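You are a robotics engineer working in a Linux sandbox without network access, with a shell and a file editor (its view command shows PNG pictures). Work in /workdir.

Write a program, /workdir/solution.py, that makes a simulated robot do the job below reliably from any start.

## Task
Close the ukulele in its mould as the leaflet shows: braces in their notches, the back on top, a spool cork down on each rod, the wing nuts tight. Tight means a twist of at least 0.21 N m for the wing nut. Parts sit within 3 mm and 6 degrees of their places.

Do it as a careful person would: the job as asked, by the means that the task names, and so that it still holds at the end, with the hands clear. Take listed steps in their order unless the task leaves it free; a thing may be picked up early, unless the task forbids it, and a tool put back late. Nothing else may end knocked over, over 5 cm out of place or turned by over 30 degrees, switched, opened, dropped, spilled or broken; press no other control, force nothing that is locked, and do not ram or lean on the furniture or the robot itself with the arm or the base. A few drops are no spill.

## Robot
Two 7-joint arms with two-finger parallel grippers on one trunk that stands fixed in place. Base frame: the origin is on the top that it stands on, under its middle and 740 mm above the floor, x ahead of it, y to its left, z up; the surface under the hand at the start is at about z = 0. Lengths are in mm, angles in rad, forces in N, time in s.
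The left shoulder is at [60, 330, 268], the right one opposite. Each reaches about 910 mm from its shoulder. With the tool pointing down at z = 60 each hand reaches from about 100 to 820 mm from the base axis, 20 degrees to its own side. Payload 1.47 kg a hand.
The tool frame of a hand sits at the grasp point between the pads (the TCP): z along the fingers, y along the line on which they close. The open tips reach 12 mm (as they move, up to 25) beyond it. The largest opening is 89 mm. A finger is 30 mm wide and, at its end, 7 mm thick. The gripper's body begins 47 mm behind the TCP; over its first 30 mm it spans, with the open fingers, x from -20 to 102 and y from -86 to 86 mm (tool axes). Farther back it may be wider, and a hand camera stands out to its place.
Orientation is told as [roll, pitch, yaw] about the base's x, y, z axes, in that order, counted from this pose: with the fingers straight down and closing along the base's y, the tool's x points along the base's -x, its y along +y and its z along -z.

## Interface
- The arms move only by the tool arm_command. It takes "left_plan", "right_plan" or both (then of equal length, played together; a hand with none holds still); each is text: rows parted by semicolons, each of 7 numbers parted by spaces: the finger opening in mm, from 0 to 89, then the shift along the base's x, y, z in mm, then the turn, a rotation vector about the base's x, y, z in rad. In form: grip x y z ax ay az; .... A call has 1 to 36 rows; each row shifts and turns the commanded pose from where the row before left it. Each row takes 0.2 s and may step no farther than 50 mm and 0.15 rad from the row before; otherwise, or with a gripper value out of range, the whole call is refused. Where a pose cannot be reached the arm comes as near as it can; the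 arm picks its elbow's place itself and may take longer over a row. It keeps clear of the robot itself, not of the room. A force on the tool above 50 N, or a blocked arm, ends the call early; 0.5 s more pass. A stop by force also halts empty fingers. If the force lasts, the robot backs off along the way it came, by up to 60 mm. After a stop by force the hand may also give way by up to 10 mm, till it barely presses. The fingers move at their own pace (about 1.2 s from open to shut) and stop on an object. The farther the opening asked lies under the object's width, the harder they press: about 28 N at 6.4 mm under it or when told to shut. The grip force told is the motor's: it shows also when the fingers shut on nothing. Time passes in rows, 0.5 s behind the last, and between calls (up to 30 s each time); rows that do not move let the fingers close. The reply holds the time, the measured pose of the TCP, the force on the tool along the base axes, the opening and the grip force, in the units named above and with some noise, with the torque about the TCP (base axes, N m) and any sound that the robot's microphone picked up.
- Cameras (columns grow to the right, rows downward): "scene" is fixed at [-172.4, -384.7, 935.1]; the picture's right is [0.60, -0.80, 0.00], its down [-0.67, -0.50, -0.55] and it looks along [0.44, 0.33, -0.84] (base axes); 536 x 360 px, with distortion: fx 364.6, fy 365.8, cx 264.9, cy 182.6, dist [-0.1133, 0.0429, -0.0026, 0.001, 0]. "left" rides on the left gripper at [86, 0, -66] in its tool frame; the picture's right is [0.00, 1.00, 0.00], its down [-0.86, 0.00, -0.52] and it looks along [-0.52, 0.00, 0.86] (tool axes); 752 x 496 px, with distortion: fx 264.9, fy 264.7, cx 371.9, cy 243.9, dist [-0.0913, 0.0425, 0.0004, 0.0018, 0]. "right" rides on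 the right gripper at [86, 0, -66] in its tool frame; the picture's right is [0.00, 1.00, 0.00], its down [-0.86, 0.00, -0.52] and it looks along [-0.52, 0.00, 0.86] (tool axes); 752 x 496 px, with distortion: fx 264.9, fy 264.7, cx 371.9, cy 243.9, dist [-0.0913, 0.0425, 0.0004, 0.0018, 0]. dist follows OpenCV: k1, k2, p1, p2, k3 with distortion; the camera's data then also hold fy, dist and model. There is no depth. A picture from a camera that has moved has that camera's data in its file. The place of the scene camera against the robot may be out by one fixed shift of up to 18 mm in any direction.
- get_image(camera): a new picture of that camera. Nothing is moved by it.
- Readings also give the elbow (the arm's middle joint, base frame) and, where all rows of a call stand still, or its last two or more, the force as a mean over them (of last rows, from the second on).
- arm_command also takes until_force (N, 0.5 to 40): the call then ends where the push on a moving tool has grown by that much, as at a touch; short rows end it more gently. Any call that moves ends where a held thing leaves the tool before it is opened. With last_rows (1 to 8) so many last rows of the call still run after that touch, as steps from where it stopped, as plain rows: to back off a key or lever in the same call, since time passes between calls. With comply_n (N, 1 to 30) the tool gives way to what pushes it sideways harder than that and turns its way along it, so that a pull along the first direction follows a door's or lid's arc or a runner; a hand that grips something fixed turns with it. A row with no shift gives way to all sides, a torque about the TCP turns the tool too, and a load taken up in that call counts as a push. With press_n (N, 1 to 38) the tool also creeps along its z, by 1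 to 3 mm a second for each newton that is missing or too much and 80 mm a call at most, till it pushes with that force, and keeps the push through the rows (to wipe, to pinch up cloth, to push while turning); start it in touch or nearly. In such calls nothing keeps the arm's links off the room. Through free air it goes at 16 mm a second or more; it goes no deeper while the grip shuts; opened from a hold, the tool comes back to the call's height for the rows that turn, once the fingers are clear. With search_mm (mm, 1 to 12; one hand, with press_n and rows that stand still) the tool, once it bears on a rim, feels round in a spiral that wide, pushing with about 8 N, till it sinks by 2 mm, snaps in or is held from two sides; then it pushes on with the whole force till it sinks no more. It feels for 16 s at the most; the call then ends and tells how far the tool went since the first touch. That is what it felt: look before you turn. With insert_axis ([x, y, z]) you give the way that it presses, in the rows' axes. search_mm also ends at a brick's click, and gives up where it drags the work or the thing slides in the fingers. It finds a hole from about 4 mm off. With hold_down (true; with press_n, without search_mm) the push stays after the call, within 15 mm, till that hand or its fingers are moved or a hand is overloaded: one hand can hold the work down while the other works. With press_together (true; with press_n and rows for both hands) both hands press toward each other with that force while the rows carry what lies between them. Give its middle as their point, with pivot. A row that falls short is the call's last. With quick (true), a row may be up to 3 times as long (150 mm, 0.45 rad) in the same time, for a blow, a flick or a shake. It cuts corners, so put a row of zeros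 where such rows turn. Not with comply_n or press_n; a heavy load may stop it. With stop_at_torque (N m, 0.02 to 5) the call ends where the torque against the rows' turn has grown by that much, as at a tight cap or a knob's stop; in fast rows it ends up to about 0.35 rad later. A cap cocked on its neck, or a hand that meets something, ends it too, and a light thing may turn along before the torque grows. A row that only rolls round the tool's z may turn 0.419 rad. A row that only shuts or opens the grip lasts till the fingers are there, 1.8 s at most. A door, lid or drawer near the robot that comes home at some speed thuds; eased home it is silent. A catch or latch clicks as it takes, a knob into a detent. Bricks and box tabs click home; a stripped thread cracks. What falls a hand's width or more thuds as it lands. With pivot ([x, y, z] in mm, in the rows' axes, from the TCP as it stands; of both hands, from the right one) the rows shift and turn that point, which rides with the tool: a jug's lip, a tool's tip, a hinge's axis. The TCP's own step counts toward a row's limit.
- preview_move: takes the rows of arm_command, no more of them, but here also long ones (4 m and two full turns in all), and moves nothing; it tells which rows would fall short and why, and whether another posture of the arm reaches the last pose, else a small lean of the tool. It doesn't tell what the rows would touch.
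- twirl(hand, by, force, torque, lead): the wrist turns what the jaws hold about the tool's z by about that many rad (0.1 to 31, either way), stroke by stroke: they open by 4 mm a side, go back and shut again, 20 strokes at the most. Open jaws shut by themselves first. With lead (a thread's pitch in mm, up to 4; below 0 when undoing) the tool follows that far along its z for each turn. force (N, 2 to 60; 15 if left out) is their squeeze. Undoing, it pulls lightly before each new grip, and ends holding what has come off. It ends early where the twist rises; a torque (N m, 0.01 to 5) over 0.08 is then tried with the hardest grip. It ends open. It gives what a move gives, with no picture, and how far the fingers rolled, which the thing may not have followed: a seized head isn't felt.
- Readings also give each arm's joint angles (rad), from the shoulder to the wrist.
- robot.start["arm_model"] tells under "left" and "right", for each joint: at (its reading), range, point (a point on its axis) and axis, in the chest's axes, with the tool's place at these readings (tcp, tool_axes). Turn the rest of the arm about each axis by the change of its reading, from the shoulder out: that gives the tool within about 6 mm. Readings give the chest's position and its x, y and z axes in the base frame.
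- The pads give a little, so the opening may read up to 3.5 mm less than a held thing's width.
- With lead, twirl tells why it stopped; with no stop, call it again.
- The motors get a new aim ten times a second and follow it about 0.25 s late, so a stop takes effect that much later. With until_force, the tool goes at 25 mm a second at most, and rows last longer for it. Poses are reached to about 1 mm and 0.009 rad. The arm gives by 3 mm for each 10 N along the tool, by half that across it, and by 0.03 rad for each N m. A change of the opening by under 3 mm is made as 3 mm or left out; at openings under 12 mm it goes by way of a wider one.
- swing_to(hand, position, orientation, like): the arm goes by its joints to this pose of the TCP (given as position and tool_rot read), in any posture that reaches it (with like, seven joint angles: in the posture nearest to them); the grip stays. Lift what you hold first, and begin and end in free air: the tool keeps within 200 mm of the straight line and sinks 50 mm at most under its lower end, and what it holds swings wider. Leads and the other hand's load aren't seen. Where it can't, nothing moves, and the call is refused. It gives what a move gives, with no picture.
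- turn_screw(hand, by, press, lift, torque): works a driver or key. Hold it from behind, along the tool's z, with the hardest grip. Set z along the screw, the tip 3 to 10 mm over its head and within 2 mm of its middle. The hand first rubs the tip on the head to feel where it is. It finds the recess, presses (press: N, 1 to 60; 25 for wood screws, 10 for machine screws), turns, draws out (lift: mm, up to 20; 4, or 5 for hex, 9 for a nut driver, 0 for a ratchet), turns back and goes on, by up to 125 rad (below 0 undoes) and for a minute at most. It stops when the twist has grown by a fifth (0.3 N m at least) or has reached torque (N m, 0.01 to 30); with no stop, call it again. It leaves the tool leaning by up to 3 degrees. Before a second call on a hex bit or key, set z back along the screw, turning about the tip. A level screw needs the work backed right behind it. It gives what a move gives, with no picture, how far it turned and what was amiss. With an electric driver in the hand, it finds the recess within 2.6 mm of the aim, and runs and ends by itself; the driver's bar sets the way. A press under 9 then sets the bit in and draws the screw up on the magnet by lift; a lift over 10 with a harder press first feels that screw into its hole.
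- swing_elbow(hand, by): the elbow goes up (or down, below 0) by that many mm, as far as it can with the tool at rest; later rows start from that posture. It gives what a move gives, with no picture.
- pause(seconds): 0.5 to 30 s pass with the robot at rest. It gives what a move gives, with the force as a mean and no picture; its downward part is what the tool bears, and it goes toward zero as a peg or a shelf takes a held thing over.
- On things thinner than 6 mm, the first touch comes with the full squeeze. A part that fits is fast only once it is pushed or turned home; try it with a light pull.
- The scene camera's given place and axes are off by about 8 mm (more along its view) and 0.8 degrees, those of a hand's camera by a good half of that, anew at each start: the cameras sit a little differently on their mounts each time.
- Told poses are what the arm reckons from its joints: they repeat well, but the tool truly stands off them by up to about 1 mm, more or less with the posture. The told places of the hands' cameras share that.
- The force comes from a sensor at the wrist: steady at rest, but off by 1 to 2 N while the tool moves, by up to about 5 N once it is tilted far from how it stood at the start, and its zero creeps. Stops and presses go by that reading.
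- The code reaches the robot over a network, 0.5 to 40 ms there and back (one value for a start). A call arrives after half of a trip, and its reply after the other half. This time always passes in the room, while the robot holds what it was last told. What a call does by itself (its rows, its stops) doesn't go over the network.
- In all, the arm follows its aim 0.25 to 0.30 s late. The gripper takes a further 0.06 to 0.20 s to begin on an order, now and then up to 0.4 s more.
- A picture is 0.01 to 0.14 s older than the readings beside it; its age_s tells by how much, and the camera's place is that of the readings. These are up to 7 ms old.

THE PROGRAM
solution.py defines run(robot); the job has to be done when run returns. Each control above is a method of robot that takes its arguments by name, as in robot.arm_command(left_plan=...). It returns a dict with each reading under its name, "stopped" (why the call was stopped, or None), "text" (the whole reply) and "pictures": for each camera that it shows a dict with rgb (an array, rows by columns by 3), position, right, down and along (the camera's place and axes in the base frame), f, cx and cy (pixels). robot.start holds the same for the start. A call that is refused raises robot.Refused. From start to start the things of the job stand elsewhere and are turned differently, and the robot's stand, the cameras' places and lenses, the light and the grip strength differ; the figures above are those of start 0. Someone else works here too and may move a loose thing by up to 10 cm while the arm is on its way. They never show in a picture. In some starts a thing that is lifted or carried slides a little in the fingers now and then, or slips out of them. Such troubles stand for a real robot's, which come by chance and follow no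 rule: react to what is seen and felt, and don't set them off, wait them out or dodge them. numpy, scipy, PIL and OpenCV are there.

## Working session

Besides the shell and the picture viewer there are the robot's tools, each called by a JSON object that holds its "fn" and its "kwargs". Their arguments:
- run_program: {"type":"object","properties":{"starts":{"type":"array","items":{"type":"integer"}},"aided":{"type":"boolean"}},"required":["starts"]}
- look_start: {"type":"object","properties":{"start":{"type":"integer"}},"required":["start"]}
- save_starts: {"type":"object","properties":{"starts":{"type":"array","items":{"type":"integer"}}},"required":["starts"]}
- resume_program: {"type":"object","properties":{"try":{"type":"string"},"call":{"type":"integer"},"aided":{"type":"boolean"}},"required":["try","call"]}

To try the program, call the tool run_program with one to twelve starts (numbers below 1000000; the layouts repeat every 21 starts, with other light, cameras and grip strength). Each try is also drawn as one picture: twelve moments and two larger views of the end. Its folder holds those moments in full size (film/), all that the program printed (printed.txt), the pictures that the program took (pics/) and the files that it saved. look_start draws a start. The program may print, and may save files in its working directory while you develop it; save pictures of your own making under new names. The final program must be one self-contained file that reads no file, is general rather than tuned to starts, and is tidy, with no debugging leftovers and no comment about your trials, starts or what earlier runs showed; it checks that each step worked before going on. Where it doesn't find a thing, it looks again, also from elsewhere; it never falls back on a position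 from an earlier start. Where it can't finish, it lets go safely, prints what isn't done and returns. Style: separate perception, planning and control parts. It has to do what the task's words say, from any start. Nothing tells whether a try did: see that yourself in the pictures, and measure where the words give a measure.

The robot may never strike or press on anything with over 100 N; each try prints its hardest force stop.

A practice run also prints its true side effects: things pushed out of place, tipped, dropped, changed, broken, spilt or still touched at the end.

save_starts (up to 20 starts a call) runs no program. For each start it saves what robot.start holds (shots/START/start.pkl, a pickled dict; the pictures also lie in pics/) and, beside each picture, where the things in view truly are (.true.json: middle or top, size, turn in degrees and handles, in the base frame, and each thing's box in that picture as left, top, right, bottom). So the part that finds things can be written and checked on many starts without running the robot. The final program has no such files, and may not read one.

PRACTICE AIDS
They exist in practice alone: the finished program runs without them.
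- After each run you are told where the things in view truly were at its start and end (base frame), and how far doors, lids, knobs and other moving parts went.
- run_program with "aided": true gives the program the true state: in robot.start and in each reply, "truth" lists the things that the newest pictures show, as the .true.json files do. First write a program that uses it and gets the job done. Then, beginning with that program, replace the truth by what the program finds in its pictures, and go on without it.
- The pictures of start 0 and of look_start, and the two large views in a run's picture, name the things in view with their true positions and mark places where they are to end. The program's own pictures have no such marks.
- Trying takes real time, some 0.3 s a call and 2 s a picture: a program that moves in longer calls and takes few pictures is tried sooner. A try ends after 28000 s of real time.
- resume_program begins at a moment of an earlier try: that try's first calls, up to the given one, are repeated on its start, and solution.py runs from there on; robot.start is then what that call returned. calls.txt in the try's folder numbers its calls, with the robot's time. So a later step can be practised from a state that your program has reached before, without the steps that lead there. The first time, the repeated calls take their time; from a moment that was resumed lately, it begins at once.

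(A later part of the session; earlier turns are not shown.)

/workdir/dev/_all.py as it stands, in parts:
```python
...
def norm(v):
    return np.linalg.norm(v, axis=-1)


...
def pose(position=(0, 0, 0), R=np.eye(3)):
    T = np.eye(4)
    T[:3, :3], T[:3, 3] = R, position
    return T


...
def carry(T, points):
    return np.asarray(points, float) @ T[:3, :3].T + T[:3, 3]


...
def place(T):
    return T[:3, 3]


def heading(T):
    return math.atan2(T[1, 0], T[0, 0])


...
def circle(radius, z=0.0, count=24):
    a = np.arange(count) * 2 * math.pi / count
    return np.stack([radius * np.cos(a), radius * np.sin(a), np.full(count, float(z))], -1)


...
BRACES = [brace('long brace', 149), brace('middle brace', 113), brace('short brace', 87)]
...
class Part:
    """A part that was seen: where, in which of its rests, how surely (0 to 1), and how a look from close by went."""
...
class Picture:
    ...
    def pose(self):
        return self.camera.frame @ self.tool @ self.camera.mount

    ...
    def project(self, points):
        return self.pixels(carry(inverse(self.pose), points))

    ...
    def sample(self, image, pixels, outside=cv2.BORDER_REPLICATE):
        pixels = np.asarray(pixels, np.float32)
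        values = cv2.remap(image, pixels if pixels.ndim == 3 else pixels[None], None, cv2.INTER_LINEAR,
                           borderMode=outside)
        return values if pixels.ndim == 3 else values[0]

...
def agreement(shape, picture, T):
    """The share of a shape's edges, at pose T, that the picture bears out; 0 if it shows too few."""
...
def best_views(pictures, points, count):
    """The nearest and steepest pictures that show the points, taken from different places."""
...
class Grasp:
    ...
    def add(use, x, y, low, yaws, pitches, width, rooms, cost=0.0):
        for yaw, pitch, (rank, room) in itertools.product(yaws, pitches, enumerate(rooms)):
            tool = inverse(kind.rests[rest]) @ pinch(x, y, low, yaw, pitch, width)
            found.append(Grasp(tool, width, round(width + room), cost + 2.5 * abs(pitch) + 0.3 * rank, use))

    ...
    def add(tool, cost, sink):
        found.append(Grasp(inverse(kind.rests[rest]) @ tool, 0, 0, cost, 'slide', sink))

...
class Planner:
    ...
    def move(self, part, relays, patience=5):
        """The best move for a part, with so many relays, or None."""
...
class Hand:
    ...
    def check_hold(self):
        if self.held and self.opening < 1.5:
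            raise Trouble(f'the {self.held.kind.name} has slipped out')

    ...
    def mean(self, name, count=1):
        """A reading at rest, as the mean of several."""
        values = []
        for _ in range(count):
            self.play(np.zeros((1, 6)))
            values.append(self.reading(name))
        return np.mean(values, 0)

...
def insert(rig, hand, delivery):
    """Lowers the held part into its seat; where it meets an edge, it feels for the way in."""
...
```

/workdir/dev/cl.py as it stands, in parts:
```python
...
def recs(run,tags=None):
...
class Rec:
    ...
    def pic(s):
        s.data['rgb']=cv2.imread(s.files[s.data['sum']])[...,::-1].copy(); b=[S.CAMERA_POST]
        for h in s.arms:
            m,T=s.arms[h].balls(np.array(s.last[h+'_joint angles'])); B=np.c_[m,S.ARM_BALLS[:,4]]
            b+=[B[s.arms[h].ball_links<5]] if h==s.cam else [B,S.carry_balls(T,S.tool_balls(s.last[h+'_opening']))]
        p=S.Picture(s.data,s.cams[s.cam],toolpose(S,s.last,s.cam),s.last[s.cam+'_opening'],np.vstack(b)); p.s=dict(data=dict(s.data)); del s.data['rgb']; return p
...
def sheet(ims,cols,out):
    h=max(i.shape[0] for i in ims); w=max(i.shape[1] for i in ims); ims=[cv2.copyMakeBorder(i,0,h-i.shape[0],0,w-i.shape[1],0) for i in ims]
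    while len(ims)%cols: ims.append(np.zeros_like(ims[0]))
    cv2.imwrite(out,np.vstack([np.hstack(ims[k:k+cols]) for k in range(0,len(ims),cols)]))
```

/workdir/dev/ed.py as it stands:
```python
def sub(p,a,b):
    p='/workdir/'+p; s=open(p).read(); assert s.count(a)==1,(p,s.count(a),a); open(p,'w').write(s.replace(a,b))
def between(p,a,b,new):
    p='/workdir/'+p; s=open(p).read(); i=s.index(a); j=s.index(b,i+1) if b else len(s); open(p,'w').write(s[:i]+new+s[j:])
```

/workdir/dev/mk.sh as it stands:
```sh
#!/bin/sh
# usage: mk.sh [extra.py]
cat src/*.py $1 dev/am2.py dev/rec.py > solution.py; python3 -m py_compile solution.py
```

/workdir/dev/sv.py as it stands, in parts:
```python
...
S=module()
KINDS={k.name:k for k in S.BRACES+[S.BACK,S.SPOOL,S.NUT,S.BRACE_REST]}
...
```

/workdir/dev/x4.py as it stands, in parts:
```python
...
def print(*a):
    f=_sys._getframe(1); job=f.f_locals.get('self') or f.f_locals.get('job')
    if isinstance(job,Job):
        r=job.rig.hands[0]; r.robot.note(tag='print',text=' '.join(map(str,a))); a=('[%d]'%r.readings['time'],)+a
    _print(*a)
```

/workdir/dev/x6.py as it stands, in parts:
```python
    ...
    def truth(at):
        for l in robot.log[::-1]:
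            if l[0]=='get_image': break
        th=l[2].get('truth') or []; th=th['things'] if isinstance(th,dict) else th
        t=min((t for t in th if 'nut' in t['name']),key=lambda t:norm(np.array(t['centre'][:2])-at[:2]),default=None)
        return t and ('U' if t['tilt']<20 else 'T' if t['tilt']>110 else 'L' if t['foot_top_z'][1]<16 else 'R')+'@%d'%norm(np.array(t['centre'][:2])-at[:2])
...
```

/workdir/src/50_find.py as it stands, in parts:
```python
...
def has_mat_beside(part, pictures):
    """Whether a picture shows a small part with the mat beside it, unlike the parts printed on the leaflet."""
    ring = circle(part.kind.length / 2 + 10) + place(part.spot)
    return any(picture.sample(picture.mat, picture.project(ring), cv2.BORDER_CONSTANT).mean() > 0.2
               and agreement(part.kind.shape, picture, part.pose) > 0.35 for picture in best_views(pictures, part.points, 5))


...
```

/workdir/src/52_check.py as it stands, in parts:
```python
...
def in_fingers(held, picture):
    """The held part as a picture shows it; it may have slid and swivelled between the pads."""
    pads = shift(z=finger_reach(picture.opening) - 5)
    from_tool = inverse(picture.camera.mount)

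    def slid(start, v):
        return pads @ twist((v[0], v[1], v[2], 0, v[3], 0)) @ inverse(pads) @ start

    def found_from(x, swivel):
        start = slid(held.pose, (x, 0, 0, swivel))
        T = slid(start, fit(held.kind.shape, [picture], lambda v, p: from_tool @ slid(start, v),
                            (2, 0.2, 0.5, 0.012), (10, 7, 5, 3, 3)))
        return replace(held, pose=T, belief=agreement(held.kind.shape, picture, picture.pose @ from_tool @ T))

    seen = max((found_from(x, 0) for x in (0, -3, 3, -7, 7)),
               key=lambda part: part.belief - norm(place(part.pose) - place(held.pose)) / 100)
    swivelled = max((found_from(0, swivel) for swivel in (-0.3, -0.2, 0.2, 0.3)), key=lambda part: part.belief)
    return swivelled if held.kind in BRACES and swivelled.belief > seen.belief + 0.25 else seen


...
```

```bash
cd /workdir; export OMP_NUM_THREADS=1 OPENBLAS_NUM_THREADS=1
python3 - <<'E'
import sys; sys.path.insert(0,'dev')
from ed import *
sub('src/52_check.py','''    swivelled = max((found_from(0, swivel) for swivel in (-0.3, -0.2, 0.2, 0.3)), key=lambda part: part.belief)
    return swivelled if held.kind in BRACES and swivelled.belief > seen.belief + 0.25 else seen
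''','''    swivelled = [found_from(0, swivel) for swivel in (-0.3, -0.2, 0.2, 0.3) if held.kind in BRACES]
    return max([seen] + swivelled, key=lambda part: part.belief + 0.25 * (part is seen))
''')
E
cat runs/029_start109/printed.txt; python3 dev/lg.py 029_start109 | grep "snap\|Trying\| g0 d\[0. 0. 0.\]" | awk '/snap/{s=$0;n=0;print substr($0,1,90);next} /Trying/{print;next} {n++; if(n==1) print "      ",substr($0,1,100)}' | sed -n '/wing nut/,$p' | head -90
```

```text
[792] Trying again: the fingers missed the wing nut
[824] Trying again: the fingers missed the wing nut
[852] Trying again: the fingers missed the wing nut
[886] Trying again: the fingers missed the wing nut
regrip: 0.04 rad 0.44 Nm turned 1 | 0.04 rad 0.39 Nm turned 2 | 0.04 rad 0.56 Nm turned 2 | 0.04 rad 0.54 Nm turned 1 | 0.04 rad 0.55 Nm turned 1
[1645] The ukulele is closed and clamped.
real s 2917 cpu 147
405 snap10 wing nut1 [ 201 -142] l c7.4 stand
436 snap11 wing nut0 [309 410] l c1.3 seat
576 snap12 wing nut1 [ 440 -137] r c6.1 stand
604 snap13 wing nut0 [ 259 -120] l c1.0 seat
741 snap14 wing nut1 [ 502 -118] r c13.0 carry
767 snap15 wing nut2 [ 332 -106] r c8.5 stand
776 snap16 wing nut4 [ 336 -104] l c6.3 stand
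792   !! Trying again: the fingers missed the wing nut
797 snap17 wing nut4 [ 335 -103] r c6.5 stand
806 snap18 wing nut3 [ 341 -114] l c7.1 stand
824   !! Trying again: the fingers missed the wing nut
828 snap19 wing nut3 [ 339 -115] r c6.5 stand
838 snap20 wing nut3 [ 342 -121] r c6.5 stand
852   !! Trying again: the fingers missed the wing nut
856 snap21 wing nut3 [ 343 -122] l c7.6 stand
867 snap22 wing nut3 [ 340 -129] r c10.8 stand
887   !! Trying again: the fingers missed the wing nut
890 snap23 wing nut3 [ 342 -128] l c10.6 stand
901 snap24 wing nut1 [268 -36] r c14.3 carry
935 snap25 wing nut2 [435 -93] r c8.5 stand
948 snap26 wing nut3 [ 334 -131] r c12.9 carry
975 snap27 wing nut2 [ 242 -123] r c8.1 stand
988 snap28 wing nut2 [ 247 -112] l c8.3 stand
1019 snap29 wing nut0 [309 410] l c1.6 seat
1156 snap30 wing nut4 [437 -92] r c12.4 carry
1182 snap31 wing nut2 [ 292 -113] l c8.5 stand
1196 snap32 wing nut2 [ 303 -117] l c13.4 carry
1222 snap33 wing nut2 [415 407] l c9.1 stand
1247 snap34 wing nut0 [299 420] l c1.4 seat
1375 snap35 wing nut1 [ 126 -233] r c16.4 carry
1399 snap36 wing nut2 [ 432 -106] r c8.1 stand
1408 snap37 wing nut4 [436 -99] r c6.0 stand
1432 snap38 wing nut0 [ 259 -120] l c1.3 seat
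```

```bash
cd /workdir; export OMP_NUM_THREADS=1 OPENBLAS_NUM_THREADS=1; cat dev/see.py; cat dev/tru.py; python3 dev/lg.py 029_start109 741 830 | cut -c1-130 | grep -v "swi \|look"
```

```text
"""see.py RUN t0 t1 [tag] [scale]: sheet of the pictures between two times, with the part's outline"""
import sys; sys.path.insert(0,'dev')
from cl import *
run=glob.glob(f'runs/{sys.argv[1]}*')[-1][5:]; t0,t1=map(float,sys.argv[2:4]); tag=sys.argv[4].split(',') if len(sys.argv)>4 and sys.argv[4]!='-' else None; sc=int(sys.argv[5]) if len(sys.argv)>5 else 1; ims=[]
for r in [r for r in recs(run,tag) if t0<=r.t<=t1][:12]:
    p=r.pic(); it=[(r.part.kind.shape,r.part.pose)] if r.part and not r.held else [(r.held.kind.shape,r.pose@r.held.pose)] if r.held else []
    im=overlay(S,p,it,sc)[:440*sc]
    if sc>1 and it:
        u,v=(p.project(S.place(it[0][1])[None])[0]*sc).astype(int); im=cv2.copyMakeBorder(im,220,220,260,260,0)[max(v,0):max(v,0)+440,max(u,0):max(u,0)+520]
    im=im.copy(); cv2.putText(im,'%.0f %s %s'%(r.t,r.cam,r.tag),(5,20),0,.6,(0,255,255),2); ims.append(im)
sheet(ims,min(len(ims),2 if sc==1 else 3),'v/see.png')
"""nt.py RUN: estimate against truth at each pick look"""
import sys; sys.path.insert(0,'dev')
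from cl import *
run=glob.glob(f'runs/{sys.argv[1]}*')[-1][5:]; name=sys.argv[2]; seen=set()
for r in recs(run,['pick']):
    if r.part and name in r.part.kind.name and r.truth:
        things=r.truth['things'] if isinstance(r.truth,dict) else r.truth
        p=S.place(r.part.pose); c=[t for t in things if name in t['name']]
        if not c: continue
        t=min(c,key=lambda t:np.linalg.norm(np.array(t['centre'][:2])-p[:2]))
        if r.held or id(r.move) not in seen: print('%.0f'%r.t,'HELD' if r.held else r.move['what'],{k:v for k,v in t.items() if k not in('name','box','size','handles')})
        seen.add(id(r.move))
747.5 r arm 2 g47 d[ -0.9  -0.2 -47.6] a0.00  -> [ 507.7 -107.6   68.6] y1.25 o46.8 F[ 0.2 -0.3  0.3] Tz0.01 
750.9 r arm 9 g47 d[  0.   -1.8 -41.8] a0.03 until=4 -> [ 507.7 -109.6   25.8] y1.27 o46.8 F[ 0.2 -0.4  0.3] Tz0.01 
752.2 r arm 1 g0 d[0. 0. 0.] a0.00  -> [ 507.6 -109.5   26.4] y1.28 o33.2 F[ 0.1 -0.5  0.9] Tz0.02 
753.8 r arm 4 g0 d[ 0.  0. 90.] a0.00  -> [ 507.3 -109.7  117. ] y1.28 o33.2 F[ 0.  -0.4  0. ] Tz0.01 
760.9 r arm 2 g0 d[ -0.9  -0.2 -59.6] a0.00  -> [ 346.8 -114.9   53.7] y-0.34 o33.2 F[ 0.1 -0.6  0.6] Tz-0.02 
764.1 r arm 16 g0 d[  0.   0. -36.] a0.00 until=2.5 -> [ 346.6 -114.8   29.1] y-0.35 o33.2 F[-0.1 -0.5  1.3] Tz0.00  the force on 
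765.2 r arm 1 g47 d[0. 0. 0.] a0.00  -> [ 346.5 -114.8   29. ] y-0.35 o46.8 F[ 0.  -0.5  0.6] Tz0.00 
766.7 r arm 4 g47 d[ 0.  0. 90.] a0.00  -> [ 346.1 -115.6  119.2] y-0.35 o46.8 F[-0.4 -0.5  0.5] Tz-0.02 
767 snap15 wing nut2 [ 332 -106] r c8.5 stand
772.7 r arm 2 g47 d[ -0.9  -0.2 -47.6] a0.00  -> [ 343.7 -113.4   70.9] y2.62 o46.8 F[-0.1 -0.7  0.5] Tz-0.06 
775.6 r arm 3 g47 d[-0.3  0.1 29.9] a0.00 until=15 -> [ 344.2 -114.   100.8] y2.62 o46.8 F[ 0.  -0.6  0.5] Tz-0.04 
776 snap16 wing nut4 [ 336 -104] l c6.3 stand
777.5 l arm 1 g47 d[0. 0. 0.] a0.00  -> [267.9  84.6 208.6] y2.35 o47.1 F[ 0.1 -0.3 -0.9] Tz0.01 
782.5 l arm 2 g47 d[ -0.    0.  -47.7] a0.00  -> [ 354.1 -111.5   72. ] y2.53 o47.1 F[ 0.1 -0.6 -1.1] Tz0.01 
788.3 l arm 20 g47 d[ -0.6   0.  -45.6] a-0.02 until=3 -> [ 353.4 -111.7   29.2] y2.51 o47.1 F[-0.3 -0.1  0. ] Tz0.03  the force o
789.1 l arm 1 g47 d[0.  0.  1.7] a0.00  -> [ 353.9 -110.9   31. ] y2.51 o47.1 F[-0.1 -0.4 -0.9] Tz0.01 
790.5 l arm 1 g0 d[0. 0. 0.] a0.00  -> [ 354.1 -112.8   34.6] y2.51 o8.1 F[-1.1 -1.4  4.8] Tz0.00 
792.2 l arm 1 g47 d[0. 0. 0.] a0.00  -> [ 354.1 -112.7   34.6] y2.51 o46.5 F[ 0.1 -0.2 -1.1] Tz0.00 
792   !! Trying again: the fingers missed the wing nut
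796.7 l arm 8 g47 d[ 0.2 -0.7 78.6] a-0.00 until=15 -> [ 353.3 -112.7  108.5] y2.51 o46.5 F[-0.4 -0.4 -1. ] Tz0.01 
797 snap17 wing nut4 [ 335 -103] r c6.5 stand
803.7 r arm 2 g47 d[ -0.9  -0.2 -47.6] a0.00  -> [ 353.2 -112.9   72.2] y2.51 o46.8 F[ 0.  -0.5  0.7] Tz0.00 
806.5 r arm 4 g47 d[ 0.1 -0.7 30.4] a0.00 until=15 -> [ 353.1 -112.6  102.4] y2.51 o46.8 F[ 0.  -0.3  0.4] Tz0.00 
806 snap18 wing nut3 [ 341 -114] l c7.1 stand
814.6 l arm 2 g47 d[ -0.    0.  -47.7] a0.00  -> [356.1 -99.8  72.2] y-2.20 o46.5 F[-0.2 -0.1 -1. ] Tz0.01 
820.5 l arm 20 g47 d[ -1.   -1.5 -45.2] a-0.02 until=3 -> [ 355.5 -101.6   29.3] y-2.22 o46.5 F[-0.3 -0.1 -0.1] Tz0.01  the force 
821.3 l arm 1 g47 d[0.  0.  1.7] a0.00  -> [ 355.5 -101.4   31.5] y-2.22 o46.5 F[-0.2 -0.2 -1. ] Tz0.00 
822.6 l arm 1 g0 d[0. 0. 0.] a0.00  -> [ 356.9 -100.9   32.2] y-2.22 o8.7 F[0.9 1.3 2.4] Tz0.01 
824.2 l arm 1 g47 d[0. 0. 0.] a0.00  -> [ 355.4 -101.2   31. ] y-2.23 o46.5 F[ 0.  -0.1 -1. ] Tz0.01 
824   !! Trying again: the fingers missed the wing nut
827.8 l arm 8 g47 d[ 0.4  0.2 75. ] a-0.00 until=15 -> [ 355.5 -100.8  106.4] y-2.23 o46.5 F[-0.4 -0.3 -1.2] Tz0.00 
828 snap19 wing nut3 [ 339 -115] r c6.5 stand
```

```bash
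cd /workdir; export OMP_NUM_THREADS=1 OPENBLAS_NUM_THREADS=1; sh dev/mk.sh dev/x4.py; cat > dev/z5.py <<'E'
"""z5.py RUN t0 t1: truth of the nut at each come_down look"""
import sys; sys.path.insert(0,'dev')
from cl import *
run=sys.argv[1]; t0,t1=map(float,sys.argv[2:4]); seen=set()
for r in recs(run,['come_down']):
    if t0<=r.t<=t1 and r.part and r.part.kind is S.NUT and r.truth and id(r.move) not in seen:
        seen.add(id(r.move)); things=r.truth['things'] if isinstance(r.truth,dict) else r.truth
        p=S.place(r.part.pose); c=[t for t in things if 'nut' in t['name']]
        if not c: continue
        t=min(c,key=lambda t:np.linalg.norm(np.array(t['centre'][:2])-p[:2]))
        print('%.0f'%r.t,r.move['what'],'mid',S.carry(r.part.pose,8.5*S.Z).round(1),'yaw %.0f'%np.degrees(S.heading(r.part.spot)),{k:v for k,v in t.items() if k not in('name','box','handles')})
E
python3 dev/z5.py 029_start109 760 1000 | cut -c1-230; python3 dev/see.py 029_start109 770 865 come_down 4
```

```text
772 wing nut2 [ 332 -106] r c8.5 stand mid [ 338.7 -109.7    5.5] yaw 60 {'centre': [342.0, -109.0, 7.0], 'size': [33.0, 14.0, 17.0], 'yaw': 53.0, 'tilt': 90, 'foot_top_z': [-5.0, 18.0]}
782 wing nut4 [ 336 -104] l c6.3 stand mid [ 342.5 -108.4    6.5] yaw 55 {'centre': [342.0, -109.0, 7.0], 'size': [33.0, 14.0, 17.0], 'yaw': 53.0, 'tilt': 90, 'foot_top_z': [-5.0, 18.0]}
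803 wing nut4 [ 335 -103] r c6.5 stand mid [ 341.9 -108.1    6.4] yaw 54 {'centre': [345.0, -107.0, 7.0], 'size': [33.0, 14.0, 17.0], 'yaw': 144.0, 'tilt': 90, 'foot_top_z': [-5.0, 18.0]}
814 wing nut3 [ 341 -114] l c7.1 stand mid [ 345.7 -107.3    6.5] yaw 144 {'centre': [345.0, -107.0, 7.0], 'size': [33.0, 14.0, 17.0], 'yaw': 144.0, 'tilt': 90, 'foot_top_z': [-5.0, 18.0]}
834 wing nut3 [ 339 -115] r c6.5 stand mid [ 344.5 -108.5    6.9] yaw 143 {'centre': [350.0, -118.0, 7.0], 'size': [33.0, 14.0, 17.0], 'yaw': 114.0, 'tilt': 90, 'foot_top_z': [-5.0, 18.0]}
841 wing nut3 [ 342 -121] r c6.5 stand mid [ 350.  -117.9    6.2] yaw 113 {'centre': [350.0, -118.0, 7.0], 'size': [33.0, 14.0, 17.0], 'yaw': 114.0, 'tilt': 90, 'foot_top_z': [-5.0, 18.0]}
863 wing nut3 [ 343 -122] l c7.6 stand mid [ 350.6 -118.5    6.3] yaw 113 {'centre': [349.0, -130.0, 7.0], 'size': [33.0, 14.0, 17.0], 'yaw': 81.0, 'tilt': 90, 'foot_top_z': [-5.0, 18.0]}
875 wing nut3 [ 340 -129] r c10.8 stand mid [ 348.2 -130.7    6.7] yaw 81 {'centre': [349.0, -130.0, 7.0], 'size': [33.0, 14.0, 17.0], 'yaw': 81.0, 'tilt': 90, 'foot_top_z': [-5.0, 18.0]}
896 wing nut3 [ 342 -128] l c10.6 stand mid [ 349.9 -129.5    6.4] yaw 80 {'centre': [340.0, -137.0, 7.0], 'size': [33.0, 14.0, 17.0], 'yaw': 49.0, 'tilt': 90, 'foot_top_z': [-5.0, 18.0]}
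912 wing nut1 [268 -36] r c14.3 carry mid [275.2 -31.7   6.5] yaw 118 {'centre': [275.0, -33.0, 7.0], 'size': [33.0, 14.0, 17.0], 'yaw': 123.0, 'tilt': 90, 'foot_top_z': [0.0, 14.0]}
943 wing nut2 [435 -93] r c8.5 stand mid [438.7 -99.7   5.5] yaw 30 {'centre': [435.0, -100.0, 7.0], 'size': [33.0, 14.0, 17.0], 'yaw': -5.0, 'tilt': 90, 'foot_top_z': [-5.0, 18.0]}
958 wing nut3 [ 334 -131] r c12.9 carry mid [ 340.  -137.1    6.9] yaw 48 {'centre': [340.0, -137.0, 7.0], 'size': [33.0, 14.0, 17.0], 'yaw': 49.0, 'tilt': 90, 'foot_top_z': [-5.0, 18.0]}
982 wing nut2 [ 242 -123] r c8.1 stand mid [ 248.7 -119.7    5.5] yaw 120 {'centre': [254.0, -111.0, 6.0], 'size': [33.0, 14.0, 17.0], 'yaw': 95.0, 'tilt': 121, 'foot_top_z': [-5.0, 16.0]}
996 wing nut2 [ 247 -112] l c8.3 stand mid [ 254.3 -111.2    4.9] yaw 94 {'centre': [254.0, -111.0, 6.0], 'size': [33.0, 14.0, 17.0], 'yaw': 95.0, 'tilt': 121, 'foot_top_z': [-5.0, 16.0]}
```

```bash
cd /workdir; export OMP_NUM_THREADS=1 OPENBLAS_NUM_THREADS=1; grep -H "slipped" runs/0{17,19,28,29}*/printed.txt | sed 's/runs\///; s/\/printed.txt//; s/Trying again: the//; s/has slipped out//' | awk '{printf "%s; ", $0} END{print ""}'; echo; cat runs/0{28,29}*/printed.txt | sed 's/^\[[0-9]*\] //' | grep -v "regrip\|real s" | sort | uniq -c | sort -rn
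```

```text
017_start44:[452]  wing nut ; 017_start44:[609]  wing nut ; 017_start49:[902]  wing nut ; 017_start50:[467]  wing nut ; 017_start50:[650]  wing nut ; 017_start50:[746]  wing nut ; 017_start50:[857]  wing nut ; 019_start56:[452]  wing nut ; 019_start56:[924]  wing nut ; 019_start56:[1302]  wing nut ; 019_start76:[1059]  wing nut ; 019_start78:[626]  wing nut ; 019_start78:[859]  wing nut ; 019_start78:[929]  wing nut ; 019_start79:[1522]  wing nut ; 019_start80:[222]  middle brace ; 019_start80:[488]  middle brace ; 019_start80:[773]  long brace ; 019_start80:[1064]  long brace ; 028_start102:[1217]  wing nut ; 028_start102:[1242]  wing nut ; 028_start103:[426]  back ; 028_start103:[645]  wing nut ; 028_start103:[835]  wing nut ; 028_start96:[154]  wing nut ; 028_start98:[158]  wing nut ; 028_start98:[238]  wing nut ; 029_start108:[1112]  wing nut ; 029_start114:[489]  wing nut ; 029_start114:[1047]  wing nut ; 029_start114:[1265]  wing nut ; 

     27 Trying again: no wing nut that can be taken is to be seen
     16 The ukulele is closed and clamped.
     11 Trying again: the wing nut has slipped out
      7 Trying again: the fingers missed the wing nut
      2 Trying again: no way for the right arm
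      1 Trying again: the spool gives way in the fingers
      1 Trying again: the spool does not go into its place
      1 Trying again: the short brace does not sit in the fingers as planned
      1 Trying again: the long brace meets nothing at its place
      1 Trying again: the long brace does not slide on
      1 Trying again: the left hand fell short: None
      1 Trying again: the hands are in the way of each other
      1 Trying again: the back has slipped out
      1 Not in place: wing nut
      1 Giving up: no wing nut gets into its place
```

```bash
cd /workdir; export OMP_NUM_THREADS=1 OPENBLAS_NUM_THREADS=1; sh dev/mk.sh dev/x4.py; (time python3 dev/dry.py 24) 2>&1 | tail -8; cat > dev/z6.py <<'E'
"""has_mat_beside on the survey pictures of several runs"""
import sys; sys.path.insert(0,'dev')
from cl import *
for d in sorted(glob.glob('runs/028*')+glob.glob('runs/029*'))[int(sys.argv[1])::2]:
    R=[r for r in recs(d[5:],['view']) if r.snap is None]; snap=[l[1]['snap'] for l in R[0].L if l[0]=='note' and l[1].get('tag')=='snap'][0]; P=[r.pic() for r in R]; s=''
    for k,T,r,b in snap['parts']:
        p=S.Part(KINDS[k],T,r)
        if p.kind.count>1:
            ring=S.circle(p.kind.length/2+10)+S.place(p.spot)
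            v=[q.sample(q.mat,q.project(ring),cv2.BORDER_CONSTANT).mean() for q in S.best_views(P,p.points,5) if S.agreement(p.kind.shape,q,p.pose)>0.35]
            s+=' %s%.2f/%d'%(k[0],max(v,default=0),len(v))
    print(d[9:],s,flush=True)
E
python3 dev/z6.py 0 & python3 dev/z6.py 1; wait
```

```text
calls 475 pics 64 23 s
30072

real	0m23.257s
user	0m22.547s
sys	0m0.845s
start103  s0.96/5 s1.00/5 s0.96/5 s1.00/5 s1.00/5 w1.00/5 w1.00/5 w1.00/5 w1.00/5 w1.00/5
start102  s1.00/5 s1.00/5 s1.00/5 s1.00/5 s1.00/5 w1.00/5 w1.00/5 w1.00/5 w0.54/4 w1.00/5
start85  s1.00/5 s1.00/5 s0.83/5 s1.00/5 s1.00/5 w1.00/5 w1.00/5 w1.00/5 w0.71/5 w0.75/5
start104  s1.00/5 s1.00/5 s1.00/5 s1.00/5 s1.00/5 w1.00/5 w0.62/5 w1.00/5 w1.00/5 w1.00/4
start92  s0.83/5 s0.92/5 s1.00/5 s1.00/5 s0.67/5 w1.00/5 w1.00/5 w1.00/5 w1.00/5 w1.00/5
start90  s0.92/5 s0.88/5 s1.00/5 s1.00/5 s1.00/5 w1.00/5 w1.00/5 w1.00/5 w0.67/5 w1.00/5
start98  s1.00/4 s1.00/5 s1.00/5 s1.00/5 s1.00/5 w1.00/5 w1.00/5 w0.58/5 w1.00/5 w0.71/5
start96  s1.00/5 s1.00/5 s1.00/5 s1.00/5 s1.00/5 w1.00/5 w1.00/5 w0.33/5 w1.00/5 w1.00/5
start107  s1.00/5 s1.00/5 s0.79/5 s1.00/5 s0.71/5 w1.00/5 w1.00/5 w1.00/5 w0.62/5 w0.54/5
start105  s1.00/5 s0.96/5 s1.00/5 s0.88/5 s0.71/5 w1.00/5 w1.00/5 w1.00/5 w1.00/5 w1.00/5
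start109  s0.88/5 s1.00/5 s1.00/5 s1.00/5 s1.00/5 w1.00/5 w1.00/5 w1.00/5 w1.00/5 w0.71/5
start108  s1.00/5 s0.92/5 s1.00/5 s0.83/5 s0.79/5 w1.00/5 w1.00/5 w1.00/5 w1.00/5 w0.62/5
start112  s1.00/5 s1.00/5 s1.00/5 s1.00/5 s0.67/5 w0.71/5 w1.00/5 w1.00/5 w1.00/5 w1.00/5
start110  s1.00/5 s1.00/5 s1.00/5 s0.79/5 s0.92/5 w1.00/5 w1.00/5 w0.71/5 w1.00/5 w1.00/5
start115  s1.00/5 s1.00/5 s1.00/5 s0.92/5 s1.00/5 w1.00/5 w1.00/5 w0.71/5 w1.00/5 w1.00/5
start114  s1.00/5 s1.00/5 s0.96/5 s1.00/5 s1.00/5 w1.00/5 w1.00/5 w1.00/5 w1.00/5 w0.67/5
start116  s1.00/5 s1.00/5 s1.00/5 s1.00/5 s1.00/5 w1.00/5 w1.00/5 w1.00/5 w1.00/5 w1.00/5
```

```bash
cd /workdir; export OMP_NUM_THREADS=1 OPENBLAS_NUM_THREADS=1; sed -i 's/cv2.BORDER_CONSTANT).mean() > 0.2$/cv2.BORDER_CONSTANT).mean() > 0.1/' src/50_find.py; grep -n "> 0.1$" src/50_find.py; cat > dev/z7.py <<'E'
import sys; sys.path.insert(0,'dev')
from cl import *
ims=[]
for run in('029_start109','029_start105'):
  R=[r for r in recs(run,['come_down','pick']) if r.part and r.part.kind is S.SPOOL][:3]
  for r in R:
    p=r.pic(); T=r.pose@r.held.pose if r.held else r.part.pose; u,v=p.project(S.place(T)[None])[0].astype(int)
    h=int(28*265/S.norm(S.place(p.pose)-S.place(T)))+4
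    ims.append(cv2.resize(p.rgb[max(v-h,0):v+h,max(u-h,0):u+h,::-1],(400,400),interpolation=cv2.INTER_CUBIC))
sheet(ims,3,'v/see.png')
t=[x for x in r.truth if 'spool' in x['name']] if isinstance(r.truth,list) else r.truth; print(t[0])
E
python3 dev/z7.py
```

```text
199:    return any(picture.sample(picture.mat, picture.project(ring), cv2.BORDER_CONSTANT).mean() > 0.1
{'name': 'clamp spool', 'centre': [330.0, -85.0, 9.0], 'size': [36.0, 38.0, 18.0], 'yaw': -157.0, 'tilt': 0, 'foot_top_z': [0.0, 18.0]}
```

View /workdir/v/see.png

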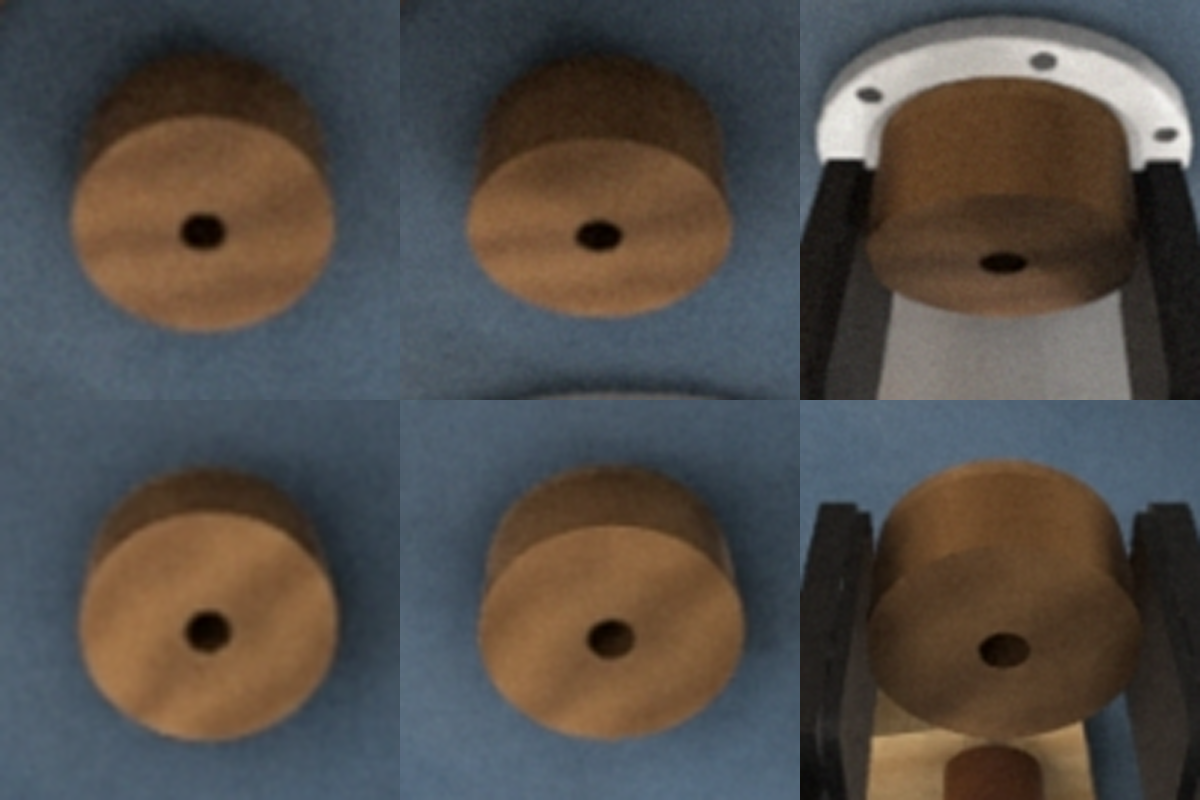

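```bash
cd /workdir; sh dev/mk.sh dev/x4.py
```

```text
(no output)
```

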